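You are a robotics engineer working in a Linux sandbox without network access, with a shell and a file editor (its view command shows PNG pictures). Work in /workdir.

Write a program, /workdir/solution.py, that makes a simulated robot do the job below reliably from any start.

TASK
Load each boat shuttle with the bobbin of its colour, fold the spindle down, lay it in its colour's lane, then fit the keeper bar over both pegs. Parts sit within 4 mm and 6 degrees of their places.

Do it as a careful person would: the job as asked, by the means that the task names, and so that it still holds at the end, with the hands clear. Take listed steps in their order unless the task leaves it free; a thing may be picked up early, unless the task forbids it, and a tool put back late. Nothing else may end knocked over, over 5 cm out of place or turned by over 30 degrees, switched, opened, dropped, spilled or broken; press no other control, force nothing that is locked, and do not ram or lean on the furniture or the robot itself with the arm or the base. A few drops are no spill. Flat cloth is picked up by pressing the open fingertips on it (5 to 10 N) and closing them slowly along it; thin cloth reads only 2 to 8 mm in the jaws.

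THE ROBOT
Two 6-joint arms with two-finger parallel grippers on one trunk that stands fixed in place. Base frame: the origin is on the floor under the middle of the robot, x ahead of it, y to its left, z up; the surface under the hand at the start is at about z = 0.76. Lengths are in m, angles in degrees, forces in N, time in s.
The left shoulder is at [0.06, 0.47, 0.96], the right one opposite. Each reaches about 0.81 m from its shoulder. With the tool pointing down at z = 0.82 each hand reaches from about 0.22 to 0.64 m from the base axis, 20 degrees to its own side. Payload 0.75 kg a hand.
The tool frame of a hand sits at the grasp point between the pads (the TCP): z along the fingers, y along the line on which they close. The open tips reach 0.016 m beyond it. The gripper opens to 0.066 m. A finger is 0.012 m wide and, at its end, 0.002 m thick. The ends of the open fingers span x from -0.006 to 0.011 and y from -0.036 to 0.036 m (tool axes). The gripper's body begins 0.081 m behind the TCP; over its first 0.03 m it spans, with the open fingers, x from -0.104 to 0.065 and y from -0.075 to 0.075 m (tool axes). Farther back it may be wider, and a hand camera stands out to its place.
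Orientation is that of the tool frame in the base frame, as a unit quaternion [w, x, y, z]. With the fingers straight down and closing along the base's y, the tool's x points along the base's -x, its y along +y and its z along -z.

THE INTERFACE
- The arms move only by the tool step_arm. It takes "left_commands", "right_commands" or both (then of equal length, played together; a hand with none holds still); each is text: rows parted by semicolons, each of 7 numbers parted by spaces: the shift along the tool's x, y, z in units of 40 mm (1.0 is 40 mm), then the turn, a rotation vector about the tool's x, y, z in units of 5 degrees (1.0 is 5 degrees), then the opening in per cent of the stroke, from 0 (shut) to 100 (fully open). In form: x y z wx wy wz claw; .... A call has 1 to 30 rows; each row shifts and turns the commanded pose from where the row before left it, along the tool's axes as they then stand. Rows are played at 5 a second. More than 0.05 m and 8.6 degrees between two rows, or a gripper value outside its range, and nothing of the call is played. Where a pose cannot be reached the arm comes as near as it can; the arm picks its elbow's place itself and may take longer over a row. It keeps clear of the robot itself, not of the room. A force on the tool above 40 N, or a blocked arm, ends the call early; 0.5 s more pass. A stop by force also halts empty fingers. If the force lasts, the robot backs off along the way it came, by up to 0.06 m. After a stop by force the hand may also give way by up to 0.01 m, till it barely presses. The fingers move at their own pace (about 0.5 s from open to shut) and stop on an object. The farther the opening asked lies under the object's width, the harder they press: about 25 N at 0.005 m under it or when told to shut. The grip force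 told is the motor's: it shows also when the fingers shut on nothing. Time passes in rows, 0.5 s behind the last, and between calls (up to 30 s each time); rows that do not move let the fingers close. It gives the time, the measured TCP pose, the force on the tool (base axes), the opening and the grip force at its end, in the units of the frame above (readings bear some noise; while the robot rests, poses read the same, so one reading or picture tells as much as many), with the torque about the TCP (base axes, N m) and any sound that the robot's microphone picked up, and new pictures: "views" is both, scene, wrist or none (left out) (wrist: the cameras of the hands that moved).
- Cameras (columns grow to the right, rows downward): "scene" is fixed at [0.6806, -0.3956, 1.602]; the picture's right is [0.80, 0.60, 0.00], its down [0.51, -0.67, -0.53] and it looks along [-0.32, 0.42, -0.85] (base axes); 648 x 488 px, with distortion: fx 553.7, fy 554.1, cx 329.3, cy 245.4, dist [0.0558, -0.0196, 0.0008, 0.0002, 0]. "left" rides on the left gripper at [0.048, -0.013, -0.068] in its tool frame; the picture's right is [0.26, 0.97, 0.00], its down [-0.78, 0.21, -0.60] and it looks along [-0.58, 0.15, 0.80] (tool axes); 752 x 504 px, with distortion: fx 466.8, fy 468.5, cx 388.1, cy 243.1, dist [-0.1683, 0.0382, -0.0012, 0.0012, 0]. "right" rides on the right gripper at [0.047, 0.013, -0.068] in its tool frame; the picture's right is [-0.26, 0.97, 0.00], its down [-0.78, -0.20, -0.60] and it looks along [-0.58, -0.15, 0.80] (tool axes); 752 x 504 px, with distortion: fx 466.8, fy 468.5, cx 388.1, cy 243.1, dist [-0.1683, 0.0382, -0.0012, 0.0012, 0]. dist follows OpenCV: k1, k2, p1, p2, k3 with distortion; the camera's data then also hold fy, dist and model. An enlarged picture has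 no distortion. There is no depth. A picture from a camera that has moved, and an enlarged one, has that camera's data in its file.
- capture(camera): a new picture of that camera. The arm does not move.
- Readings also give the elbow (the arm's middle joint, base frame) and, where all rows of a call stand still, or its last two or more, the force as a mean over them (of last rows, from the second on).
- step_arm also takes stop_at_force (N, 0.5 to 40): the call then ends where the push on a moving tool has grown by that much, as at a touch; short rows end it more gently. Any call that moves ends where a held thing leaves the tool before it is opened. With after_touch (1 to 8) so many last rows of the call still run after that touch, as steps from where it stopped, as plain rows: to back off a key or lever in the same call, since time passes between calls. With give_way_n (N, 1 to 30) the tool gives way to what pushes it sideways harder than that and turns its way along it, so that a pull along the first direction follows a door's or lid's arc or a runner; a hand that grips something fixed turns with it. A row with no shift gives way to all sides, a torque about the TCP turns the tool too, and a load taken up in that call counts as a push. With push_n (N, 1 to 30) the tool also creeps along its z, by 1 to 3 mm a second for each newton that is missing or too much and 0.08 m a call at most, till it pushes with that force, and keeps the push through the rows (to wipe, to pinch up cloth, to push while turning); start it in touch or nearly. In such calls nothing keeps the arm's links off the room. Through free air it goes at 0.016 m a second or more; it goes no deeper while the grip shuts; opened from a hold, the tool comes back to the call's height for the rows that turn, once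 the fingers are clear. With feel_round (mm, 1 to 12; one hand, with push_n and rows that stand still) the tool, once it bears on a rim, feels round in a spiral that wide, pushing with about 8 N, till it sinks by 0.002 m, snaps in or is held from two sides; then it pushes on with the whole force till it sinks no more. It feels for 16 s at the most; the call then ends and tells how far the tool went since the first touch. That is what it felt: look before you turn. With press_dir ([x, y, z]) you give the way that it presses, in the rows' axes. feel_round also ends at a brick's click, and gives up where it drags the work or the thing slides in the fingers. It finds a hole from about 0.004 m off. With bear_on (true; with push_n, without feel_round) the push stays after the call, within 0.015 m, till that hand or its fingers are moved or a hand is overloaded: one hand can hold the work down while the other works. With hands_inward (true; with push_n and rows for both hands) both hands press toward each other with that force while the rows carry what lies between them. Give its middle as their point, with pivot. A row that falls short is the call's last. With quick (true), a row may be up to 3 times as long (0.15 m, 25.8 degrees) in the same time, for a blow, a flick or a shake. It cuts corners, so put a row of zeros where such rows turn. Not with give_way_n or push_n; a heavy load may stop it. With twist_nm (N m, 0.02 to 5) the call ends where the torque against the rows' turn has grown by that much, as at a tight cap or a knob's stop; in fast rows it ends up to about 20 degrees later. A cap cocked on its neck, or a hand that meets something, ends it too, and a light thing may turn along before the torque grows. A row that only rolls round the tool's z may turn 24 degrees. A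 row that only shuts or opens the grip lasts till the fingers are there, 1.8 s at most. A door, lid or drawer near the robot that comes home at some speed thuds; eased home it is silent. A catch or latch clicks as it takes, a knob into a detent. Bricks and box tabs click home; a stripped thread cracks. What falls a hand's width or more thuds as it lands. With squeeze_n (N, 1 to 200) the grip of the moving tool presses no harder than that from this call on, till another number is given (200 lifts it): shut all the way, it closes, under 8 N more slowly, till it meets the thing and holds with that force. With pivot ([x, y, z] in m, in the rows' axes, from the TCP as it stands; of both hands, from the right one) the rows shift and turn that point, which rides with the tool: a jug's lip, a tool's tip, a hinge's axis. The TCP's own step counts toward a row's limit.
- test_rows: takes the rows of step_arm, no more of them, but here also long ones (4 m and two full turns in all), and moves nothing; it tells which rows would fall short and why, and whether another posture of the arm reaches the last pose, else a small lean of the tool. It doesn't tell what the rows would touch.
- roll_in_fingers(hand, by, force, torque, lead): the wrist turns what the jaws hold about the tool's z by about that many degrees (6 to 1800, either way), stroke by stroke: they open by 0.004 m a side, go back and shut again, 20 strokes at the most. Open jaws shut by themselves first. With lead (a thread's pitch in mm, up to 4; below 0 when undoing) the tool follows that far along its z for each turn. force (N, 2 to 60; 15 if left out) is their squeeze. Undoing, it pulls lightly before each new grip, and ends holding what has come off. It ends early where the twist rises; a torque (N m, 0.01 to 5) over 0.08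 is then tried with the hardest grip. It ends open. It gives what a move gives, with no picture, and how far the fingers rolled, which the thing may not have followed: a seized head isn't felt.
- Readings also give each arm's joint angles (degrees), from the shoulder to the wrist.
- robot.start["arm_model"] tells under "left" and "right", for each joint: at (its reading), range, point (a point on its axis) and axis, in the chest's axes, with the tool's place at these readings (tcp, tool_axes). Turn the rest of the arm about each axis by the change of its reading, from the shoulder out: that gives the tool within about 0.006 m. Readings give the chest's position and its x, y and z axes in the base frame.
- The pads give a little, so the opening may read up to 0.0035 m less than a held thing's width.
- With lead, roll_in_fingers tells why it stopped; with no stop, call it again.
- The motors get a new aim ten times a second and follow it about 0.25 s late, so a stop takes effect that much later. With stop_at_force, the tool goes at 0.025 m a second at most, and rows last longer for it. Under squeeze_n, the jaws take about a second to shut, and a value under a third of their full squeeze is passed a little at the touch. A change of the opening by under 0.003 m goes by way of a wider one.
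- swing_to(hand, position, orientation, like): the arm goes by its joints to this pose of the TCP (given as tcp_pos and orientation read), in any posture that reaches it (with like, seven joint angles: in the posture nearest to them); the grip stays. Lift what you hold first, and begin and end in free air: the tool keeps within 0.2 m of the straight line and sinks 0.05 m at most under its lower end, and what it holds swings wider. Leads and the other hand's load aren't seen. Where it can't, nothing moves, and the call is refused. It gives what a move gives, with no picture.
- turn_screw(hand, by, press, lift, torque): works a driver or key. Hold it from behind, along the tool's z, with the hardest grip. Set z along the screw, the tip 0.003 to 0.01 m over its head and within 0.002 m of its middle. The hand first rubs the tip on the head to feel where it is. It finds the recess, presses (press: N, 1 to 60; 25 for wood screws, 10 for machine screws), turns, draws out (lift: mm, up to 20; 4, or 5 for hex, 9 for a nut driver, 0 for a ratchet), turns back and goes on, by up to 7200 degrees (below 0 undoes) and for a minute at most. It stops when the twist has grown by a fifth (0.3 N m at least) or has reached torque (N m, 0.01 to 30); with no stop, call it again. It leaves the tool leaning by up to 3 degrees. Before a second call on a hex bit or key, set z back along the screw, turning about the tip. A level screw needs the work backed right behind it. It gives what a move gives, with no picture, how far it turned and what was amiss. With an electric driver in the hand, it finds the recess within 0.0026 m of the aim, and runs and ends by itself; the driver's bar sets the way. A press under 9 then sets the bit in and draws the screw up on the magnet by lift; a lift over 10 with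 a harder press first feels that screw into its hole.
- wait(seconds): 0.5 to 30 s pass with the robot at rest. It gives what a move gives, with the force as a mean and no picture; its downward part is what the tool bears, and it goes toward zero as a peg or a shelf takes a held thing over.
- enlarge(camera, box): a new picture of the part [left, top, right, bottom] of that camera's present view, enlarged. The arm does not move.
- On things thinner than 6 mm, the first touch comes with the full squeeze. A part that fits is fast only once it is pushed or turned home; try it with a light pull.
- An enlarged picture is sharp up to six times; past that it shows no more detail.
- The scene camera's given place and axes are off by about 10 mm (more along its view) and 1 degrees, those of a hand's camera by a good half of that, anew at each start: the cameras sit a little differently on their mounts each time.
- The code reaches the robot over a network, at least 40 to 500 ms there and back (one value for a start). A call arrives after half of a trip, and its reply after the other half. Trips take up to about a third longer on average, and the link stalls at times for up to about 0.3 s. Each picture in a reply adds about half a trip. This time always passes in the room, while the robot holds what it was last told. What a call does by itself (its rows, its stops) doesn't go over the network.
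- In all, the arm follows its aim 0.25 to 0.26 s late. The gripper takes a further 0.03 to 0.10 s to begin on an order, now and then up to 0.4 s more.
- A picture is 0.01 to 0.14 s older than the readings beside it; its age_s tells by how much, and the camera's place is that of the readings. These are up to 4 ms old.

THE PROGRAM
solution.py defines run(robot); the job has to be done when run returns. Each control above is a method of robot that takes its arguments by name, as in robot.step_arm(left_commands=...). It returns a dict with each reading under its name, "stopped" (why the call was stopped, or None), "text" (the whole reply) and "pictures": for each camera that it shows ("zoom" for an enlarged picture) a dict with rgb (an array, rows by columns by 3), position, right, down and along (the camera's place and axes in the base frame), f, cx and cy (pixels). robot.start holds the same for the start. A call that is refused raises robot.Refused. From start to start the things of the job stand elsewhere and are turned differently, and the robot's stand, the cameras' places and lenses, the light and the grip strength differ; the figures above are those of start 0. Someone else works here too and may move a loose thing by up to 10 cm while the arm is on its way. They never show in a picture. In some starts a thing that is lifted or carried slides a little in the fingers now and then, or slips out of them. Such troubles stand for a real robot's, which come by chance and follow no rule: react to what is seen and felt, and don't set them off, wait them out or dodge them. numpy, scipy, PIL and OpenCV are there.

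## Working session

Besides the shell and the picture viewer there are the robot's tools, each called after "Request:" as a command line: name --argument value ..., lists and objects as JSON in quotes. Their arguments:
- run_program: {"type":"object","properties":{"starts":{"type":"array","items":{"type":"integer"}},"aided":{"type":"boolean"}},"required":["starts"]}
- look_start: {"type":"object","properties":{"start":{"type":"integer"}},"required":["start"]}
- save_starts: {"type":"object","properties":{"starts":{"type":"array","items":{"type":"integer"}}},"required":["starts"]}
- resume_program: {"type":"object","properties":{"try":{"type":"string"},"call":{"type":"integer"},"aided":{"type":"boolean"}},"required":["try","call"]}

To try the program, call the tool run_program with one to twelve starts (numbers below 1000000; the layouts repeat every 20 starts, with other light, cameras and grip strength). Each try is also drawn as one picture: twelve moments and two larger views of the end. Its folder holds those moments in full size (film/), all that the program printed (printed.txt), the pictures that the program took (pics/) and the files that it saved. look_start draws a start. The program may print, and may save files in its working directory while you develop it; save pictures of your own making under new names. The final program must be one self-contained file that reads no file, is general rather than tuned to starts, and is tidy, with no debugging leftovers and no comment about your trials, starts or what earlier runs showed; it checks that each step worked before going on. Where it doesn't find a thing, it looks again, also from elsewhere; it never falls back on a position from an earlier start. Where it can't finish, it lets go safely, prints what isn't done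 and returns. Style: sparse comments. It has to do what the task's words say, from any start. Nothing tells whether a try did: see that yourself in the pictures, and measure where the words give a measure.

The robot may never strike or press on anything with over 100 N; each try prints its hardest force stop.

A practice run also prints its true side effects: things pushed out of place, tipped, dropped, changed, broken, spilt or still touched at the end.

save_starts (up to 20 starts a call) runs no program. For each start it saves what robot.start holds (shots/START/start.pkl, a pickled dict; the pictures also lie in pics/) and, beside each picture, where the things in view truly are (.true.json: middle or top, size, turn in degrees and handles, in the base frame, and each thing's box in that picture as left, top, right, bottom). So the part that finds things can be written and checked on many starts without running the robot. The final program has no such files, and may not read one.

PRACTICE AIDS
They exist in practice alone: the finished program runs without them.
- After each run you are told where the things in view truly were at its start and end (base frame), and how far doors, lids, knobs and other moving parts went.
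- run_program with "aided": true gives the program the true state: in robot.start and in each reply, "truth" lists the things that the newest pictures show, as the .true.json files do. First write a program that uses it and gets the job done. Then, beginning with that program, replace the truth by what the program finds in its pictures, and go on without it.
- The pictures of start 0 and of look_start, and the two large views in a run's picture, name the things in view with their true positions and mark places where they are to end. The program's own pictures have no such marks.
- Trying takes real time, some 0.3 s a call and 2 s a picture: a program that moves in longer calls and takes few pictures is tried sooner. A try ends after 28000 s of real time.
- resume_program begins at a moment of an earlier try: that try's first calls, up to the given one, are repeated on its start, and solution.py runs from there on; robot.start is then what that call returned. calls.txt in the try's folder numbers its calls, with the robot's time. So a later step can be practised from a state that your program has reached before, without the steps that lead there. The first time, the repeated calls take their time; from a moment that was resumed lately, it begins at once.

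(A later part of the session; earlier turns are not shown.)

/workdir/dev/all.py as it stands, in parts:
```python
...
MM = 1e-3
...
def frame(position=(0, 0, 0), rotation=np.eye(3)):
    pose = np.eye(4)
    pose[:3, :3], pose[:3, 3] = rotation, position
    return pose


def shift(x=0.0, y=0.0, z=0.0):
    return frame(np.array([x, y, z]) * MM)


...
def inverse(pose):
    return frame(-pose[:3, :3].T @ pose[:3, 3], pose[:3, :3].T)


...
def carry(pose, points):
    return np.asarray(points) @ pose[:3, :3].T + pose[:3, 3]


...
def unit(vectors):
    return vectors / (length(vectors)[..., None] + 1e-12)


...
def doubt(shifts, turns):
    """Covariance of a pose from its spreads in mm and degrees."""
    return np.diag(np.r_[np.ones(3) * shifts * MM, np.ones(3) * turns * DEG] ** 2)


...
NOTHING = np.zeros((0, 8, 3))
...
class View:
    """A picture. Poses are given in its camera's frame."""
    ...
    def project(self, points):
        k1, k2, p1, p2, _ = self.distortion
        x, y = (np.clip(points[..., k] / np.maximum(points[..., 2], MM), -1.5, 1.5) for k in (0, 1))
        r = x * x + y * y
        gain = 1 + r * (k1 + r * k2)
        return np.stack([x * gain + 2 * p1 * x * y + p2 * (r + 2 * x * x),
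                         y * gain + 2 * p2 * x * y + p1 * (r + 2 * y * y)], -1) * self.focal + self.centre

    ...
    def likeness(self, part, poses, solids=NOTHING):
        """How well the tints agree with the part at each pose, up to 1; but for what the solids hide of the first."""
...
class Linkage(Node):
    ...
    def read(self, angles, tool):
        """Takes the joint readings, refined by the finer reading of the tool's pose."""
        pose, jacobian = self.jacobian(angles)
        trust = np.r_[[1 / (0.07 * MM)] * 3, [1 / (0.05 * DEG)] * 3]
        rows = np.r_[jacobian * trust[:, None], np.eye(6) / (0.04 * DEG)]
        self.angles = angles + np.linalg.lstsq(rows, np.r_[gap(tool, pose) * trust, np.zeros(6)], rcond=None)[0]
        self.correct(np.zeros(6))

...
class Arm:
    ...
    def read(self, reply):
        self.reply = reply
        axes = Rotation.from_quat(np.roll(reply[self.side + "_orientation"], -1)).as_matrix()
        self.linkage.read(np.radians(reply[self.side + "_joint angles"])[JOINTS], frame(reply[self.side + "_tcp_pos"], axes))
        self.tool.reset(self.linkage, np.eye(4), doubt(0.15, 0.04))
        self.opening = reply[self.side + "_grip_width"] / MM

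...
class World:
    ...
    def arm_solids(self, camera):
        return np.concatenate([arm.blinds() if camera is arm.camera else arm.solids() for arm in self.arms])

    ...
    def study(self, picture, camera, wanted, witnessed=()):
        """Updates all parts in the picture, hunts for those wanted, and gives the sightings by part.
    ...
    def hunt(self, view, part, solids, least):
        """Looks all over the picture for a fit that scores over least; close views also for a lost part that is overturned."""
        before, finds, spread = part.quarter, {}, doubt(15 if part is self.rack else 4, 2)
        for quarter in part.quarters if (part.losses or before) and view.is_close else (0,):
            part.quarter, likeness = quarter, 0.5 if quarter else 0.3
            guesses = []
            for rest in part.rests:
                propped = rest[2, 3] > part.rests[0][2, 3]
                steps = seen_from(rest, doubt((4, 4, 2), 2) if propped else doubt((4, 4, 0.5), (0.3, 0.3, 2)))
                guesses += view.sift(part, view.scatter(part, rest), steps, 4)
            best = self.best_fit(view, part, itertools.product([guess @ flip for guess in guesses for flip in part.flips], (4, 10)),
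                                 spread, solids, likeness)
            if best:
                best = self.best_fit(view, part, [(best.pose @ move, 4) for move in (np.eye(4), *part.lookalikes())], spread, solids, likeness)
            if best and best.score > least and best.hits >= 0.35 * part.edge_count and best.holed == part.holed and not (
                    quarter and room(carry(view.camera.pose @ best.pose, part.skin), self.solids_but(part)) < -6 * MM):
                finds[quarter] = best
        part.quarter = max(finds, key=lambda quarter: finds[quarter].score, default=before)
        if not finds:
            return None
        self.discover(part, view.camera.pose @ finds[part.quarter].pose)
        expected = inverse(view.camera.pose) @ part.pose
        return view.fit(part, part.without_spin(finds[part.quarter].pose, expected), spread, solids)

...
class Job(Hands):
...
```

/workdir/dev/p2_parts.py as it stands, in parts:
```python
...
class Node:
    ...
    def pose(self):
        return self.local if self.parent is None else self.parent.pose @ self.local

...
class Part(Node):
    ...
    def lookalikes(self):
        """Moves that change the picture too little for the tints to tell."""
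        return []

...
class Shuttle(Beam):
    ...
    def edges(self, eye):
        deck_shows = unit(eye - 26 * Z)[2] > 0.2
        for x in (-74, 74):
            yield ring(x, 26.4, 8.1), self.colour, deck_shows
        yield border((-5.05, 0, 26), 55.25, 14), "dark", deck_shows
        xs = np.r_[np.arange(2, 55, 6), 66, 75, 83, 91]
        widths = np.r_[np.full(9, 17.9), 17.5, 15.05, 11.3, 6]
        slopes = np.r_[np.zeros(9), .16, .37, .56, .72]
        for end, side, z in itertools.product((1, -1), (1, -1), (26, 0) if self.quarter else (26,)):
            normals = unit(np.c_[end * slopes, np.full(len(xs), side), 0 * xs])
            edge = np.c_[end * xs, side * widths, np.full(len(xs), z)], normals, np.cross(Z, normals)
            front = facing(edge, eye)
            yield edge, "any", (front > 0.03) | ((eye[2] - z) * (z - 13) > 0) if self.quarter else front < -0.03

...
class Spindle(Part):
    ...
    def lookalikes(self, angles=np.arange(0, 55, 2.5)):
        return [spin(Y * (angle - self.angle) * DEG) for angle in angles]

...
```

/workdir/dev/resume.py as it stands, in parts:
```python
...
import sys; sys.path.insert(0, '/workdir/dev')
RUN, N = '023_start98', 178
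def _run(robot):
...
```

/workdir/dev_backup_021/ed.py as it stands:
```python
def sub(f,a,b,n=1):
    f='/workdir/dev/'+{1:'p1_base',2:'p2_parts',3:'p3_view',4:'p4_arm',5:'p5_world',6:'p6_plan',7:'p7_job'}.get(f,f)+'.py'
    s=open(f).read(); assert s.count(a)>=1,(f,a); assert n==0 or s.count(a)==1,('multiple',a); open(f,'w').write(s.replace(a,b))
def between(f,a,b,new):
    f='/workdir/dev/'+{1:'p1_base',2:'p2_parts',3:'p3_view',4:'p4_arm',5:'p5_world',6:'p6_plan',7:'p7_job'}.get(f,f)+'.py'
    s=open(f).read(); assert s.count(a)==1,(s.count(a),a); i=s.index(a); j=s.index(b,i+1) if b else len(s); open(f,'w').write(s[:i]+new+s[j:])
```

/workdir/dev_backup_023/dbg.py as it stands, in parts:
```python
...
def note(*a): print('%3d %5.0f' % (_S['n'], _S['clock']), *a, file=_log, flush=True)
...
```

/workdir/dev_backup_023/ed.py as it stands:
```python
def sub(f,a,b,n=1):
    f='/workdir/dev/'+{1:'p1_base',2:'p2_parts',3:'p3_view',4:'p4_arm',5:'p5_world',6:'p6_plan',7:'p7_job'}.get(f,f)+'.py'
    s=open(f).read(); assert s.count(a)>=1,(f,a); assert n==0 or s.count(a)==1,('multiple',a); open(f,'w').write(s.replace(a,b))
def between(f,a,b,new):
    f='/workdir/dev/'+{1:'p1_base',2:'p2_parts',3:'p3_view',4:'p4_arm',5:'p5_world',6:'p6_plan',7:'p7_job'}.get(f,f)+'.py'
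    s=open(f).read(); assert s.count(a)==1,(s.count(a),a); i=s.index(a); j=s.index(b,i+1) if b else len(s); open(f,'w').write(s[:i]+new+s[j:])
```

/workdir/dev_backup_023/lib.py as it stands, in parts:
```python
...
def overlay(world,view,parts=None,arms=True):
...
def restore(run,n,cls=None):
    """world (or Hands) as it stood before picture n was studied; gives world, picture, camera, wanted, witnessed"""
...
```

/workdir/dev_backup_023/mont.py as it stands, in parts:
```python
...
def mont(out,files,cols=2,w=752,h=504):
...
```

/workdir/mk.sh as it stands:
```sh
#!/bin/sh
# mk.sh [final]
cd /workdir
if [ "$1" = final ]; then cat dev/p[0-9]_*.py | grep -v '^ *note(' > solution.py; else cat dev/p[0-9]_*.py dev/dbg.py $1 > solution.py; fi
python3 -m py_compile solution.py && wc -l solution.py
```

View /workdir/v/a.png

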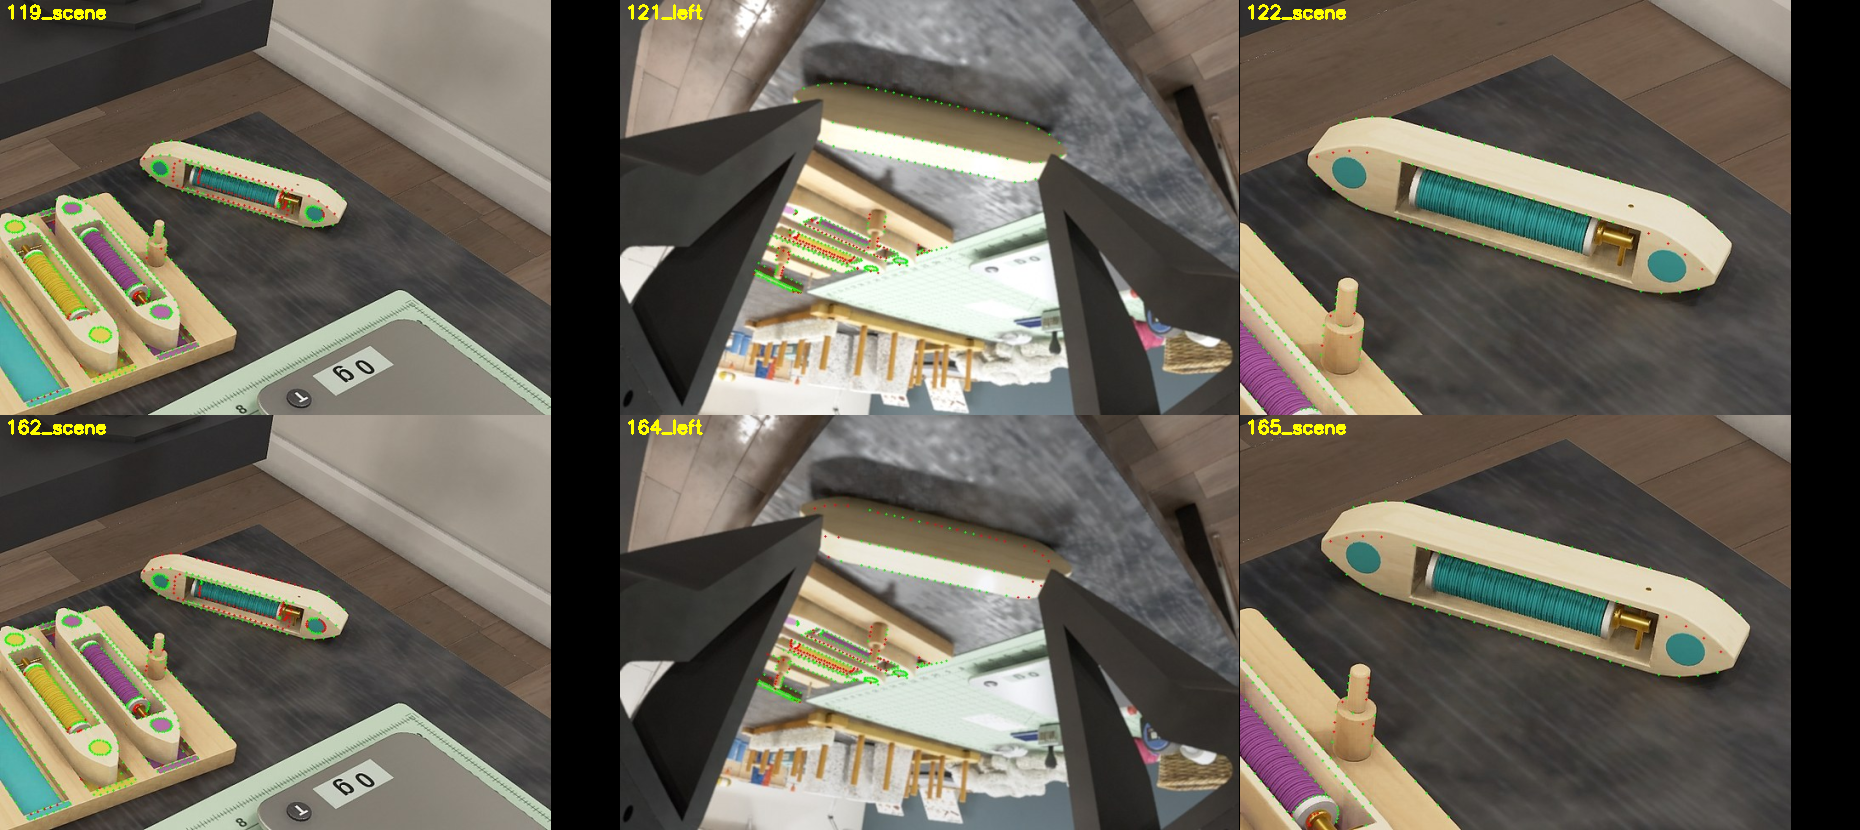

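```bash
cd /workdir/dev && cat > t25.py <<'E'
# trace a hunt: t25.py RUN n part
import replay
from lib import *
run,n,what=sys.argv[1:4]
if run[:3] in ('024','025','026'):
    R0=replay.Replay; base='023_start98'
    class R(R0):
        def __init__(s,run): R0.__init__(s,base)
    replay.Replay=R
w,pic,cam,wanted,wit=restore(run,int(n)); p=[q for q in w.parts if q.name.replace(' ','')==what][0]
def show(T): return '%s yaw %.0f pitch %.0f roll %.0f'%(carry(T,(0,0,.013))/MM,*Rotation.from_matrix(T[:3,:3]).as_euler('ZYX',degrees=True))
print('before',p.quarter,show(p.pose))
fit=View.fit
def f(s,part,guess,*a):
    r=fit(s,part,guess,*a)
    if part is p and part.quarter==int(sys.argv[4]): print(part.quarter,show(s.camera.pose@guess),a[2:],'->',show(s.camera.pose@r.pose),r.hits,'%.2f'%r.share,'like %.2f'%s.likeness(part,r.pose[None],a[1])[0])
    return r
View.fit=f
seen=w.study(pic,cam,wanted,wit); print('after',p.quarter,show(p.pose))
E
python3 t25.py 024_start98 122 tealshuttle 1
```

```text
before 1 [360.58 402.68 776.96] yaw 30 pitch -0 roll 89
1 [360.58 402.68 776.96] yaw 30 pitch -0 roll 89 (4,) -> [358.23 406.04 776.72] yaw 29 pitch 0 roll 89 93 0.52 like 0.59
1 [352.72 404.45 777.43] yaw 29 pitch -0 roll 90 (4,) -> [358.2  406.12 777.  ] yaw 29 pitch 0 roll 90 94 0.53 like 0.73
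1 [352.72 404.45 777.43] yaw 29 pitch -0 roll 90 (np.float64(7.37934972115687),) -> [358.2  406.12 777.  ] yaw 29 pitch 0 roll 90 94 0.53 like 0.73
1 [364.3  415.43 774.64] yaw 27 pitch -1 roll 90 (4,) -> [363.72 413.7  774.05] yaw 28 pitch -1 roll 90 80 0.45 like 0.71
1 [364.3  415.43 774.64] yaw 27 pitch -1 roll 90 (np.float64(7.37934972115687),) -> [363.72 413.7  774.05] yaw 28 pitch -1 roll 90 80 0.45 like 0.71
1 [367.67 411.88 777.57] yaw 27 pitch -1 roll 91 (4,) -> [366.22 412.13 776.11] yaw 29 pitch -0 roll 91 76 0.43 like 0.81
1 [367.67 411.88 777.57] yaw 27 pitch -1 roll 91 (10,) -> [366.19 412.15 776.08] yaw 29 pitch 0 roll 91 75 0.42 like 0.81
1 [367.67 411.88 777.57] yaw -153 pitch 1 roll 89 (4,) -> [363.09 411.38 775.07] yaw -152 pitch 1 roll 82 61 0.78 like 0.94
1 [367.67 411.88 777.57] yaw -153 pitch 1 roll 89 (10,) -> [355.8  408.09 774.59] yaw -153 pitch 2 roll 82 70 0.90 like 0.86
1 [354.09 403.47 778.37] yaw 29 pitch 0 roll 91 (4,) -> [355.63 408.57 774.5 ] yaw 30 pitch 1 roll 91 97 0.54 like 0.69
1 [354.09 403.47 778.37] yaw 29 pitch 0 roll 91 (10,) -> [355.59 408.61 774.46] yaw 30 pitch 1 roll 91 97 0.54 like 0.69
1 [354.09 403.47 778.37] yaw -151 pitch -0 roll 89 (4,) -> [353.24 411.2  771.78] yaw -150 pitch -0 roll 88 78 1.00 like 0.65
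1 [354.09 403.47 778.37] yaw -151 pitch -0 roll 89 (10,) -> [355.06 408.74 773.9 ] yaw -153 pitch 1 roll 82 70 0.90 like 0.88
1 [353.7  402.89 778.59] yaw -150 pitch -0 roll 90 (4,) -> [353.22 411.22 771.76] yaw -150 pitch -0 roll 88 78 1.00 like 0.62
1 [353.7  402.89 778.59] yaw -150 pitch -0 roll 90 (10,) -> [355.07 408.78 773.88] yaw -152 pitch 1 roll 82 70 0.90 like 0.88
1 [353.7  402.89 778.59] yaw 30 pitch 0 roll 90 (4,) -> [355.48 408.7  774.35] yaw 30 pitch 1 roll 91 97 0.54 like 0.69
1 [353.7  402.89 778.59] yaw 30 pitch 0 roll 90 (10,) -> [355.44 408.75 774.31] yaw 30 pitch 1 roll 91 98 0.55 like 0.69
1 [366.06 413.28 776.58] yaw -151 pitch 0 roll 90 (4,) -> [362.2  411.37 774.77] yaw -150 pitch -0 roll 82 61 0.78 like 0.94
1 [366.06 413.28 776.58] yaw -151 pitch 0 roll 90 (10,) -> [355.61 409.03 773.91] yaw -152 pitch 1 roll 82 66 0.85 like 0.90
1 [366.06 413.28 776.58] yaw 29 pitch -0 roll 90 (4,) -> [364.59 413.6  774.53] yaw 30 pitch 1 roll 91 75 0.42 like 0.78
1 [366.06 413.28 776.58] yaw 29 pitch -0 roll 90 (10,) -> [364.58 413.62 774.52] yaw 30 pitch 1 roll 91 75 0.42 like 0.78
1 [370.97 389.69 792.67] yaw 23 pitch -4 roll 94 (4,) -> [372.66 391.41 792.25] yaw 26 pitch -3 roll 94 107 0.60 like 0.84
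1 [370.97 389.69 792.67] yaw 23 pitch -4 roll 94 (10,) -> [372.68 391.41 792.26] yaw 26 pitch -3 roll 94 107 0.60 like 0.84
1 [370.97 389.69 792.67] yaw -157 pitch 4 roll 86 (4,) -> [366.22 395.85 785.82] yaw -157 pitch 5 roll 82 49 0.63 like 0.91
1 [370.97 389.69 792.67] yaw -157 pitch 4 roll 86 (10,) -> [366.23 395.84 785.82] yaw -157 pitch 5 roll 82 49 0.63 like 0.91
1 [368.26 388.05 792.26] yaw -152 pitch 1 roll 83 (4,) -> [365.29 394.38 787.08] yaw -153 pitch 2 roll 81 46 0.59 like 0.87
1 [368.26 388.05 792.26] yaw -152 pitch 1 roll 83 (10,) -> [365.51 394.09 787.36] yaw -153 pitch 2 roll 81 47 0.60 like 0.87
1 [368.26 388.05 792.26] yaw 28 pitch -1 roll 97 (4,) -> [370.24 393.76 789.8 ] yaw 26 pitch -2 roll 94 98 0.55 like 0.85
1 [368.26 388.05 792.26] yaw 28 pitch -1 roll 97 (10,) -> [370.44 393.57 790.01] yaw 26 pitch -2 roll 94 98 0.55 like 0.85
1 [381.28 396.84 790.78] yaw 28 pitch -1 roll 95 (4,) -> [378.   399.75 788.34] yaw 27 pitch -1 roll 100 69 0.39 like 0.91
1 [381.28 396.84 790.78] yaw 28 pitch -1 roll 95 (10,) -> [378.95 398.94 789.6 ] yaw 27 pitch -2 roll 94 65 0.37 like 0.89
1 [381.28 396.84 790.78] yaw -152 pitch 1 roll 85 (4,) -> [373.95 396.75 787.71] yaw -151 pitch -0 roll 83 45 0.58 like 0.82
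1 [381.28 396.84 790.78] yaw -152 pitch 1 roll 85 (10,) -> [372.05 396.23 787.42] yaw -151 pitch 0 roll 83 44 0.56 like 0.87
1 [385.53 391.61 795.84] yaw -156 pitch 4 roll 87 (4,) -> [381.16 394.83 791.3 ] yaw -156 pitch 4 roll 83 46 0.59 like 0.91
1 [385.53 391.61 795.84] yaw -156 pitch 4 roll 87 (10,) -> [376.61 391.36 791.93] yaw -154 pitch 2 roll 83 47 0.60 like 0.87
1 [385.53 391.61 795.84] yaw 24 pitch -4 roll 93 (4,) -> [384.73 393.12 795.6 ] yaw 25 pitch -4 roll 94 72 0.40 like 0.86
1 [385.53 391.61 795.84] yaw 24 pitch -4 roll 93 (10,) -> [377.2  386.88 796.94] yaw 25 pitch -3 roll 94 102 0.57 like 0.84
1 [353.24 411.2  771.78] yaw -150 pitch -0 roll 88 (4,) -> [353.42 410.82 771.99] yaw -152 pitch 1 roll 82 70 0.90 like 0.90
1 [353.42 410.82 771.99] yaw -152 pitch 1 roll 82 () -> [353.68 410.38 772.38] yaw -152 pitch 1 roll 82 70 0.90 like 0.88
after 1 [355.98 407.3  774.43] yaw -152 pitch 1 roll 82
```

```bash
cd /workdir/dev && cat > t26.py <<'E'
import replay
from lib import *
R0=replay.Replay
class R(R0):
    def __init__(s,run): R0.__init__(s,'023_start98')
replay.Replay=R
ims=[]
for n in (122,165):
  w,pic,cam,wanted,wit=restore('024_start98',n); p=w.shuttles['teal']; p.quarter=1; v=View(pic,cam,NOTHING)
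  c={122:(358.2,406.1,777),165:(358.2,406.1,777)}[n]
  T=frame(np.array(c)*MM,Rotation.from_euler('ZYX',(29,0,90),degrees=True).as_matrix())@shift(z=-13)
  best=max((v.fit(p,inverse(cam.pose)@T@shift(x,y,z),doubt(4,2),NOTHING,4) for x in (-6,-3,0,3,6) for y in(-6,-3,0,3,6) for z in (-4,0,4)),key=lambda s:s.score)
  T=cam.pose@best.pose; print(best.hits,best.share,carry(T,(0,0,.013))/MM,Rotation.from_matrix(T[:3,:3]).as_euler('ZYX',degrees=True))
  p.local=T; w.bobbins['teal'].placed=w.spindles['teal'].placed=False
  ims.append(overlay(w,v,[p],arms=False))
mont('/workdir/v/a.png',ims,2,900,680)
E
python3 t26.py
```

```text
134 0.7528089887640449 [354.27 409.99 773.04] [30.56  1.12 91.06]
113 0.6348314606741573 [353.49 411.56 772.38] [30.96  0.81 90.62]
```

View /workdir/v/a.png

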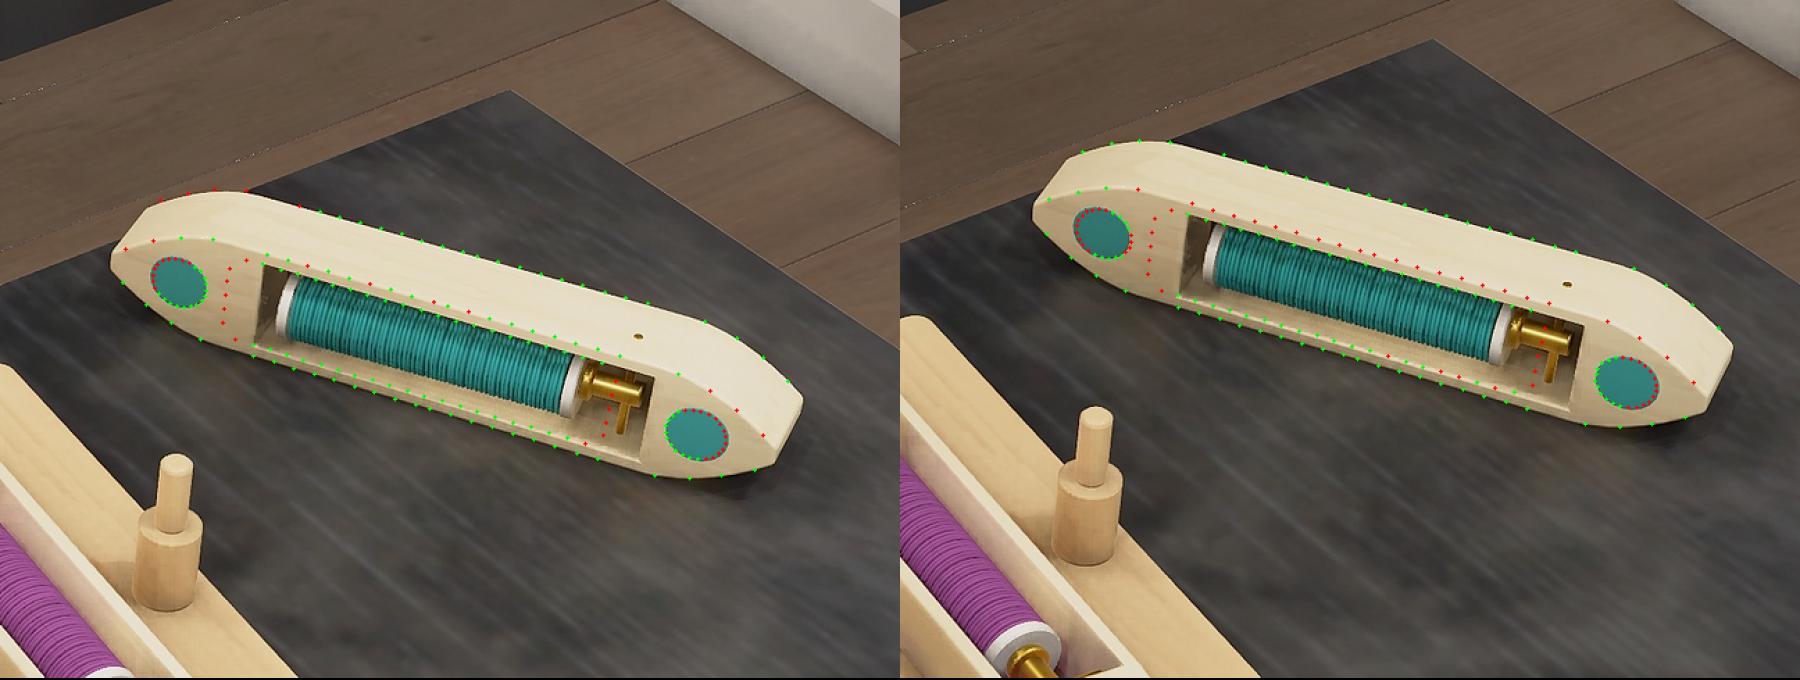

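```bash
cd /workdir/dev && cat > t27.py <<'E'
# re-hunt all recorded overturned shuttles: t27.py tag
import replay,re
from lib import *
from multiprocessing import Pool
R0=replay.Replay
class R(R0):
    def __init__(s,run): R0.__init__(s,'023_start98' if run[:3] in('024',) else run)
replay.Replay=R
cases=[]
for d in sorted(glob.glob('/workdir/runs/0*/snaps.pkl')):
    run=d.split('/')[-2]
    if run<'019': continue
    for m in re.finditer(r'^ *(\d+) +\d+ OVERTURNED (\w+) shuttle (\d)',open(d[:-9]+'log.txt').read(),re.M):
        if run!='023_start110': cases.append((run,int(m[1]),m[2],int(m[3])))
def one(c):
    run,n,col,q=c; w,pic,cam,wanted,wit=restore(run,n); p=w.shuttles[col]; p.placed=False; seen=w.study(pic,cam,[p],{}); T=p.pose
    s=('q%d %d %.2f %s'%(p.quarter,seen[p].hits,seen[p].share,np.round(carry(T,(0,0,.013))/MM)),'yaw %.0f pitch %.0f roll %.0f'%tuple(Rotation.from_matrix(T[:3,:3]).as_euler('ZYX',degrees=True)),'deck to eye %.2f'%(unit(cam.pose[:3,3]-T[:3,3])@T[:3,2])) if p in seen else ('no',)
    v=View(pic,cam,w.arm_solids(cam)); im=overlay(w,v,[p],arms=False); u=v.project(carry(inverse(cam.pose)@T,p.skin)); lo=np.maximum(u.min(0)-25,0).astype(int); hi=(u.max(0)+25).astype(int); im=im[lo[1]:hi[1],lo[0]:hi[0]] if p in seen else im
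    k=min(370/im.shape[1],240/im.shape[0]); im=cv2.resize(im,None,fx=k,fy=k); out=np.zeros((240,370,3),'u1'); out[:im.shape[0],:im.shape[1]]=im[:240,:370]
    cv2.putText(out,'%s:%d %s'%(run,n,s[0][:2]),(3,14),0,.5,(0,255,255),1); return s,out
with Pool(2) as P: res=P.map(one,cases)
for c,(s,_) in zip(cases,res): print(*c,'scene' ,*s)
ims=[r[1] for r in res]; ims+=[0*ims[0]]*(-len(ims)%5); cv2.imwrite('/workdir/v/a.png',np.vstack([np.hstack(ims[i:i+5]) for i in range(0,len(ims),5)]))
E
python3 t27.py > /tmp/old27.txt; cat > /tmp/e3.py <<'E'
import sys; sys.path.insert(0,'.')
from ed import *
sub(2,'''"dark", deck_shows
''','''"dark", deck_shows and not self.quarter
''')
sub(5,'''[(best.pose @ move, 4) for move in (np.eye(4), *part.lookalikes())]''','''[(best.pose @ move, 4) for move in (*part.flips, *part.lookalikes())]''')
E
python3 /tmp/e3.py; python3 t27.py > /tmp/new27.txt; paste -d'\n' /tmp/old27.txt /tmp/new27.txt | sed 's/ scene//' | awk 'NR%2==0{$1=$2=$3=$4="    "}1'
```

```text
022_start104 213 purple 1 q1 129 0.72 [413. 193. 794.] yaw 66 pitch -0 roll 91 deck to eye 0.49
                    q1 82 0.75 [413. 193. 793.] yaw 66 pitch -1 roll 93 deck to eye 0.46
022_start104 218 purple 1 q1 41 0.85 [403. 167. 793.] yaw -114 pitch 1 roll 91 deck to eye 0.09
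                    q1 41 0.85 [403. 167. 793.] yaw -114 pitch 1 roll 91 deck to eye 0.09
022_start95 216 purple 2 q2 77 0.99 [355. 255. 773.] yaw -5 pitch 0 roll -179 deck to eye -0.71
                    q2 77 0.99 [355. 255. 773.] yaw -5 pitch 0 roll -179 deck to eye -0.71
022_start95 237 purple 2 q2 76 0.99 [360. 291. 773.] yaw -30 pitch -0 roll -179 deck to eye -0.70
                    q2 76 0.99 [360. 291. 773.] yaw -30 pitch -0 roll -179 deck to eye -0.70
022_start95 285 purple 1 q1 145 0.81 [326. 291. 778.] yaw 0 pitch -0 roll 91 deck to eye 0.56
                    q1 123 0.98 [326. 291. 777.] yaw 0 pitch -0 roll 91 deck to eye 0.56
022_start95 287 purple 1 q1 57 0.73 [346. 287. 776.] yaw -0 pitch 0 roll 90 deck to eye -0.75
                    q1 57 0.73 [346. 287. 776.] yaw -0 pitch 0 roll 90 deck to eye -0.75
022_start95 288 purple 1 q1 121 0.68 [326. 291. 778.] yaw 0 pitch -0 roll 91 deck to eye 0.55
                    q1 111 0.88 [325. 292. 777.] yaw 1 pitch 0 roll 91 deck to eye 0.56
022_start97 213 purple 1 q1 37 0.64 [445. 100. 793.] yaw -176 pitch 1 roll 90 deck to eye -0.61
                    q1 37 0.64 [445. 100. 793.] yaw -176 pitch 1 roll 90 deck to eye -0.61
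022_start97 216 purple 2 q2 67 0.86 [443. 100. 788.] yaw 4 pitch -0 roll 180 deck to eye -0.64
                    q2 67 0.86 [443. 100. 788.] yaw 4 pitch -0 roll 180 deck to eye -0.64
022_start97 234 purple 1 no
                    no
022_start97 246 purple 2 q2 51 0.98 [441.  97. 790.] yaw 7 pitch -2 roll -168 deck to eye -0.73
                    q2 51 0.98 [441. 97. 790.] yaw 7 pitch -2 roll -168 deck to eye -0.73
022_start97 269 purple 1 q1 52 1.00 [430. 131. 789.] yaw -132 pitch 1 roll 90 deck to eye -0.65
                    q1 52 1.00 [430. 131. 789.] yaw -132 pitch 1 roll 90 deck to eye -0.65
022_start98 184 teal 2 q2 66 0.93 [414. 224. 790.] yaw 173 pitch 2 roll -179 deck to eye -0.61
                    q2 66 0.93 [414. 224. 790.] yaw 173 pitch 2 roll -179 deck to eye -0.61
023_start105 254 yellow 2 q1 38 0.63 [403.  92. 802.] yaw 175 pitch 1 roll 79 deck to eye -0.40
                    q1 38 0.63 [403. 92. 802.] yaw 175 pitch 1 roll 79 deck to eye -0.40
023_start105 282 yellow 1 no
                    no
023_start105 290 yellow 1 q1 67 0.88 [352. 312. 773.] yaw 120 pitch 1 roll 93 deck to eye 0.03
                    q1 67 0.88 [352. 312. 773.] yaw 120 pitch 1 roll 93 deck to eye 0.03
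023_start108 194 teal 2 q2 76 1.00 [427. 286. 773.] yaw 158 pitch -0 roll 179 deck to eye -0.81
                    q2 76 1.00 [427. 286. 773.] yaw 158 pitch -0 roll 179 deck to eye -0.81
023_start108 215 teal 2 q2 76 1.00 [409. 283. 773.] yaw -30 pitch 0 roll -180 deck to eye -0.80
                    q2 76 1.00 [409. 283. 773.] yaw -30 pitch 0 roll -180 deck to eye -0.80
023_start108 235 teal 2 q2 76 1.00 [406. 282. 773.] yaw 150 pitch -0 roll 180 deck to eye -0.80
                    q2 76 1.00 [406. 282. 773.] yaw 150 pitch -0 roll 180 deck to eye -0.80
023_start108 313 teal 2 q2 58 0.97 [398. 342. 774.] yaw -61 pitch -0 roll 180 deck to eye -0.78
                    q2 58 0.97 [398. 342. 774.] yaw -61 pitch -0 roll 180 deck to eye -0.78
023_start108 333 teal 1 q1 124 0.70 [417. 373. 778.] yaw -29 pitch -0 roll 91 deck to eye 0.31
                    q1 109 0.87 [417. 373. 778.] yaw -29 pitch -0 roll 91 deck to eye 0.31
023_start108 335 teal 1 q1 123 0.69 [417. 374. 778.] yaw -29 pitch 0 roll 91 deck to eye 0.76
                    q1 105 0.83 [417. 374. 778.] yaw -29 pitch 0 roll 91 deck to eye 0.75
024_start98 8 teal 1 q1 43 0.61 [408. 156. 798.] yaw 166 pitch 5 roll 90 deck to eye -0.26
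                    q1 43 0.61 [408. 156. 798.] yaw 166 pitch 5 roll 90 deck to eye -0.26
024_start98 13 teal 1 q1 56 0.90 [400. 158. 796.] yaw 168 pitch 1 roll 86 deck to eye -0.46
                    q1 56 0.90 [400. 158. 796.] yaw 168 pitch 1 roll 86 deck to eye -0.46
024_start98 26 teal 2 no
                    no
024_start98 46 teal 2 q2 75 0.99 [384. 340. 772.] yaw 4 pitch 0 roll -179 deck to eye -0.61
                    q2 75 0.99 [384. 340. 772.] yaw 4 pitch 0 roll -179 deck to eye -0.61
024_start98 100 teal 2 q2 62 1.00 [382. 344. 769.] yaw 4 pitch 1 roll -179 deck to eye -0.62
                    q2 62 1.00 [382. 344. 769.] yaw 4 pitch 1 roll -179 deck to eye -0.62
024_start98 119 teal 1 q1 154 0.87 [359. 405. 778.] yaw 29 pitch 0 roll 91 deck to eye 0.79
                    q1 114 0.90 [359. 405. 777.] yaw 29 pitch 0 roll 91 deck to eye 0.79
024_start98 121 teal 1 q1 71 0.99 [361. 403. 777.] yaw 30 pitch -0 roll 89 deck to eye -0.74
                    q1 71 0.99 [361. 403. 777.] yaw 30 pitch -0 roll 89 deck to eye -0.74
024_start98 122 teal 1 q1 70 0.90 [356. 407. 774.] yaw -153 pitch 1 roll 82 deck to eye -0.69
                    q1 97 0.77 [358. 406. 777.] yaw 30 pitch 0 roll 91 deck to eye 0.79
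024_start98 142 teal 2 q2 78 1.00 [382. 382. 772.] yaw -62 pitch 0 roll 179 deck to eye -0.59
                    q2 78 1.00 [382. 382. 772.] yaw -62 pitch 0 roll 179 deck to eye -0.59
024_start98 162 teal 1 q1 146 0.82 [358. 406. 779.] yaw 30 pitch -0 roll 91 deck to eye 0.78
                    q1 114 0.90 [357. 407. 777.] yaw 30 pitch 0 roll 91 deck to eye 0.79
024_start98 164 teal 2 no
                    q1 66 0.93 [362. 405. 777.] yaw 30 pitch 0 roll 89 deck to eye -0.75
024_start98 165 teal 1 q1 70 0.90 [355. 408. 774.] yaw -152 pitch 1 roll 82 deck to eye -0.70
                    q1 97 0.77 [358. 407. 777.] yaw 31 pitch 0 roll 91 deck to eye 0.79
024_start98 187 teal 1 q1 78 1.00 [373. 390. 777.] yaw -149 pitch 0 roll 89 deck to eye -0.77
                    q1 78 1.00 [373. 390. 777.] yaw -149 pitch 0 roll 89 deck to eye -0.77
```

View /workdir/v/a.png

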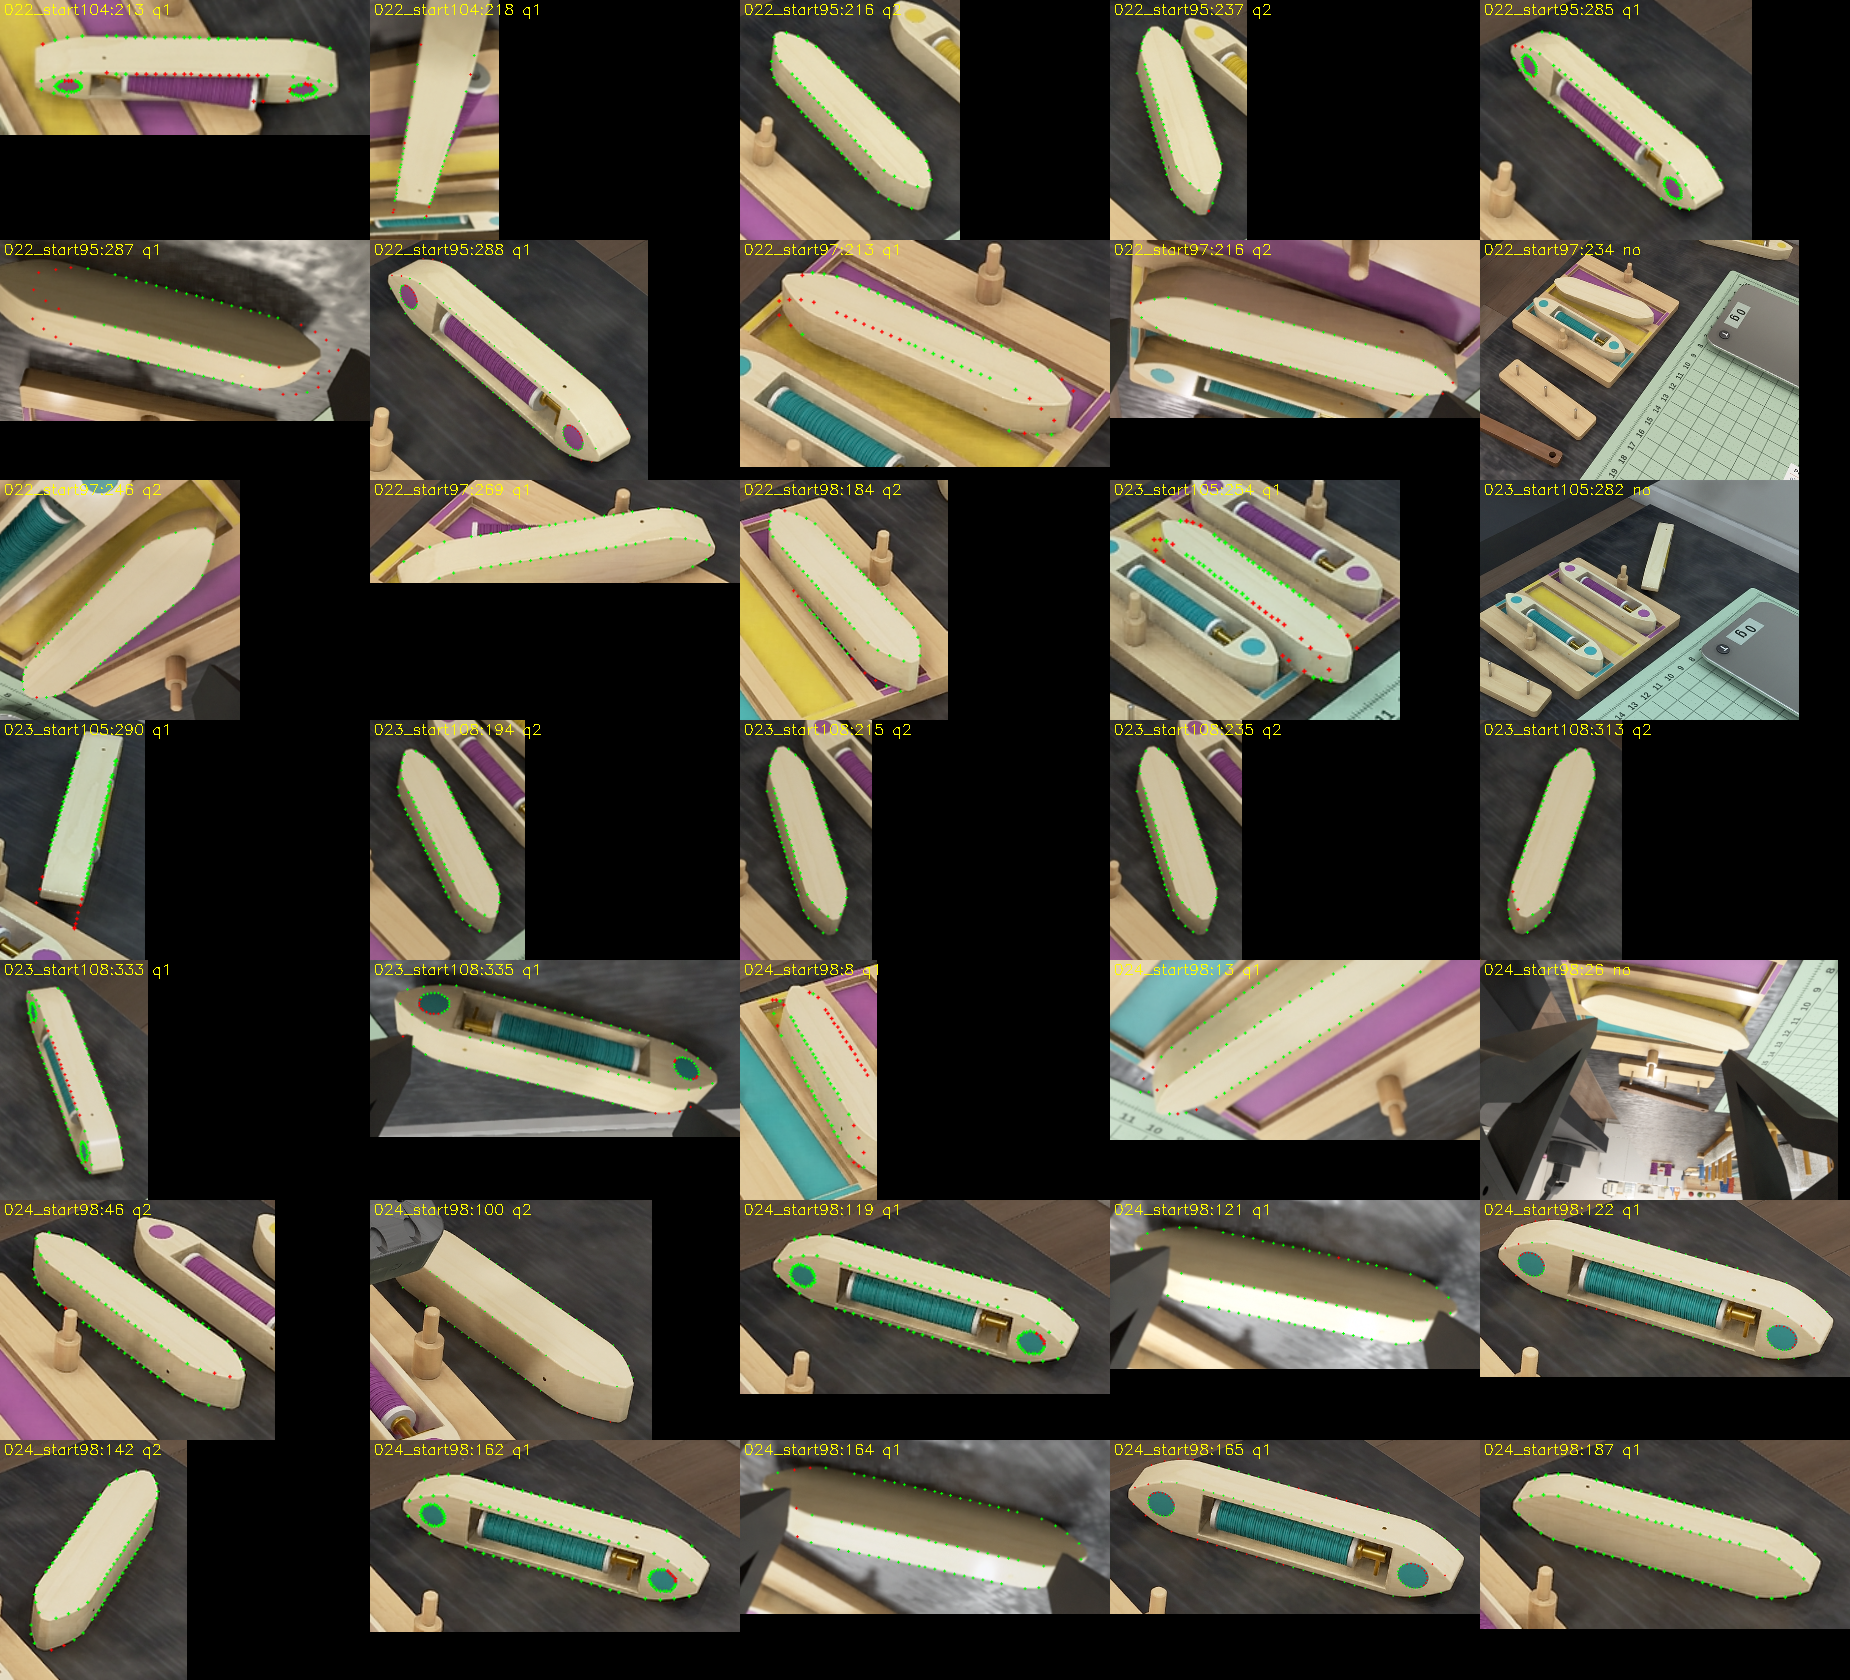

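```bash
cd /workdir && cat > dev/slide2.py <<'E'

# ================= dev only: draws each bobbin outwards in the last part of its first fold
_go = Arm.go; _fold = Job.fold; _T = dict(shuttle=None, done=set(), n=0)
def fold(self, spindle):
    _T['shuttle'] = spindle.parent if spindle not in _T['done'] else None; _T['done'].add(spindle); _T['n'] = 0; _fold(self, spindle); _T['shuttle'] = None
Job.fold = fold
def go(self, *goals, **k):
    if _T['shuttle'] is not None and len(goals) == 5:
        _T['n'] += 1
        if _T['n'] == 3:
            x = _T['shuttle'].pose[:3, 0]; goals = [frame((d * x + u * Z) * MM) @ g for g, d, u in zip(goals, (0, 12, 20), (0, 3, 2))]; note('DRAWN OUT')
    _go(self, *goals, **k)
Arm.go = go
E
./mk.sh dev/slide2.py
```

```text
2001 solution.py
```

Request:
run_program --starts '[113,114]' --aided true

```text
start 113: the program ran to its end; ended at 735 s after 354 calls; force stops 0; side effects: none; picture: runs/025_start113/film.png
truly, at the start (base frame, m): shuttle rack middle [0.395, 0.125, 0.789], turned -97.0 degrees; purple boat shuttle middle [0.373, 0.35, 0.773], turned -172.0 degrees; purple weft bobbin middle [0.468, -0.041, 0.814], turned -80.0 degrees; yellow boat shuttle middle [0.408, 0.412, 0.773], turned 180.0 degrees; yellow weft bobbin middle [0.349, -0.061, 0.814], turned -80.0 degrees; teal boat shuttle middle [0.408, 0.28, 0.773], turned 180.0 degrees; teal weft bobbin middle [0.409, -0.051, 0.814], turned -80.0 degrees; keeper bar middle [0.342, -0.217, 0.767], turned 89.0 degrees; peg board middle [0.409, -0.051, 0.778], turned -80.0 degrees; teal shuttle spindle middle [0.46, 0.28, 0.805], turned to 90.0 degrees (shut 0.0, open 90.0); purple shuttle spindle middle [0.425, 0.358, 0.805], turned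 to 90.0 degrees (shut 0.0, open 90.0); yarn scale tare button middle [0.594, 0.205, 0.781], slid to -0.0 (shut 0.0, open 0.002); yellow shuttle spindle middle [0.46, 0.412, 0.805], turned to 90.0 degrees (shut 0.0, open 90.0)
truly, at the end (base frame, m): shuttle rack middle [0.395, 0.125, 0.789], turned -97.0 degrees; purple boat shuttle middle [0.401, 0.181, 0.783], turned 173.0 degrees; purple weft bobbin middle [0.399, 0.181, 0.785], turned -97.0 degrees; yellow boat shuttle middle [0.395, 0.124, 0.783], turned 173.0 degrees; yellow weft bobbin middle [0.394, 0.125, 0.785], turned -97.0 degrees; teal boat shuttle middle [0.387, 0.07, 0.783], turned 173.0 degrees; teal weft bobbin middle [0.385, 0.07, 0.785], turned -97.0 degrees; keeper bar middle [0.395, 0.126, 0.806], turned -97.0 degrees; purple shuttle spindle middle [0.424, 0.178, 0.786], turned to -0.0 degrees (shut 0.0, open 90.0); taut yarn hank middle [0.626, -0.55, 0.813], turned -90.0 degrees
truly, parts that move: teal shuttle spindle turns from 0 (shut) to 90 (open) degrees: 90 at the start, -0 to 90 on the way, -0 at the end; purple shuttle spindle turns from 0 (shut) to 90 (open) degrees: 90 at the start, -0 to 90 on the way, -0 at the end; yarn scale tare button slides from 0 (shut) to 2 (open) mm: -0 at the start, -0 to -0 on the way, -0 at the end; yellow shuttle spindle turns from 0 (shut) to 90 (open) degrees: 90 at the start, -0 to 90 on the way, -0 at the end
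All three shuttles are loaded and laid, and the bar is fitted.

start 114: the program ran to its end; ended at 648 s after 358 calls; force stops 0; side effects: none; picture: runs/025_start114/film.png
truly, at the start (base frame, m): shuttle rack middle [0.39, 0.104, 0.789], turned -92.0 degrees; purple boat shuttle middle [0.411, 0.348, 0.773], turned 179.0 degrees; purple weft bobbin middle [0.45, -0.064, 0.814], turned -82.0 degrees; yellow boat shuttle middle [0.39, 0.406, 0.773], turned 178.0 degrees; yellow weft bobbin middle [0.331, -0.08, 0.814], turned -82.0 degrees; teal boat shuttle middle [0.427, 0.268, 0.773], turned -6.0 degrees; teal weft bobbin middle [0.39, -0.072, 0.814], turned -82.0 degrees; keeper bar middle [0.404, -0.21, 0.767], turned -14.0 degrees; teal shuttle spindle middle [0.375, 0.273, 0.805], turned to 90.0 degrees (shut 0.0, open 90.0); peg board middle [0.39, -0.072, 0.778], turned -82.0 degrees; purple shuttle spindle middle [0.463, 0.347, 0.805], turned to 90.0 degrees (shut 0.0, open 90.0); yarn scale tare button middle [0.594, 0.205, 0.781], slid to -0.0 (shut 0.0, open 0.002); yellow shuttle spindle middle [0.442, 0.404, 0.805], turned to 90.0 degrees (shut 0.0, open 90.0); yarn scale middle [0.68, 0.26, 0.771], turned -90.0 degrees
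truly, at the end (base frame, m): shuttle rack middle [0.39, 0.105, 0.789], turned -92.0 degrees; purple boat shuttle middle [0.391, 0.16, 0.783], turned 178.0 degrees; purple weft bobbin middle [0.389, 0.16, 0.785], turned -92.0 degrees; yellow boat shuttle middle [0.389, 0.104, 0.783], turned 178.0 degrees; yellow weft bobbin middle [0.387, 0.105, 0.785], turned 88.0 degrees; teal boat shuttle middle [0.389, 0.049, 0.783], turned -2.0 degrees; teal weft bobbin middle [0.391, 0.049, 0.785], turned 89.0 degrees; keeper bar middle [0.39, 0.105, 0.806], turned 89.0 degrees; taut yarn hank middle [0.626, -0.55, 0.813], turned -90.0 degrees; purple shuttle spindle middle [0.414, 0.159, 0.786], turned to -0.0 degrees (shut 0.0, open 90.0)
truly, parts that move: teal shuttle spindle turns from 0 (shut) to 90 (open) degrees: 90 at the start, -0 to 90 on the way, -0 at the end; purple shuttle spindle turns from 0 (shut) to 90 (open) degrees: 90 at the start, -0 to 90 on the way, -0 at the end; yarn scale tare button slides from 0 (shut) to 2 (open) mm: -0 at the start, -0 to -0 on the way, -0 at the end; yellow shuttle spindle turns from 0 (shut) to 90 (open) degrees: 90 at the start, -0 to 90 on the way, -0 at the end
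All three shuttles are loaded and laid, and the bar is fitted.
```

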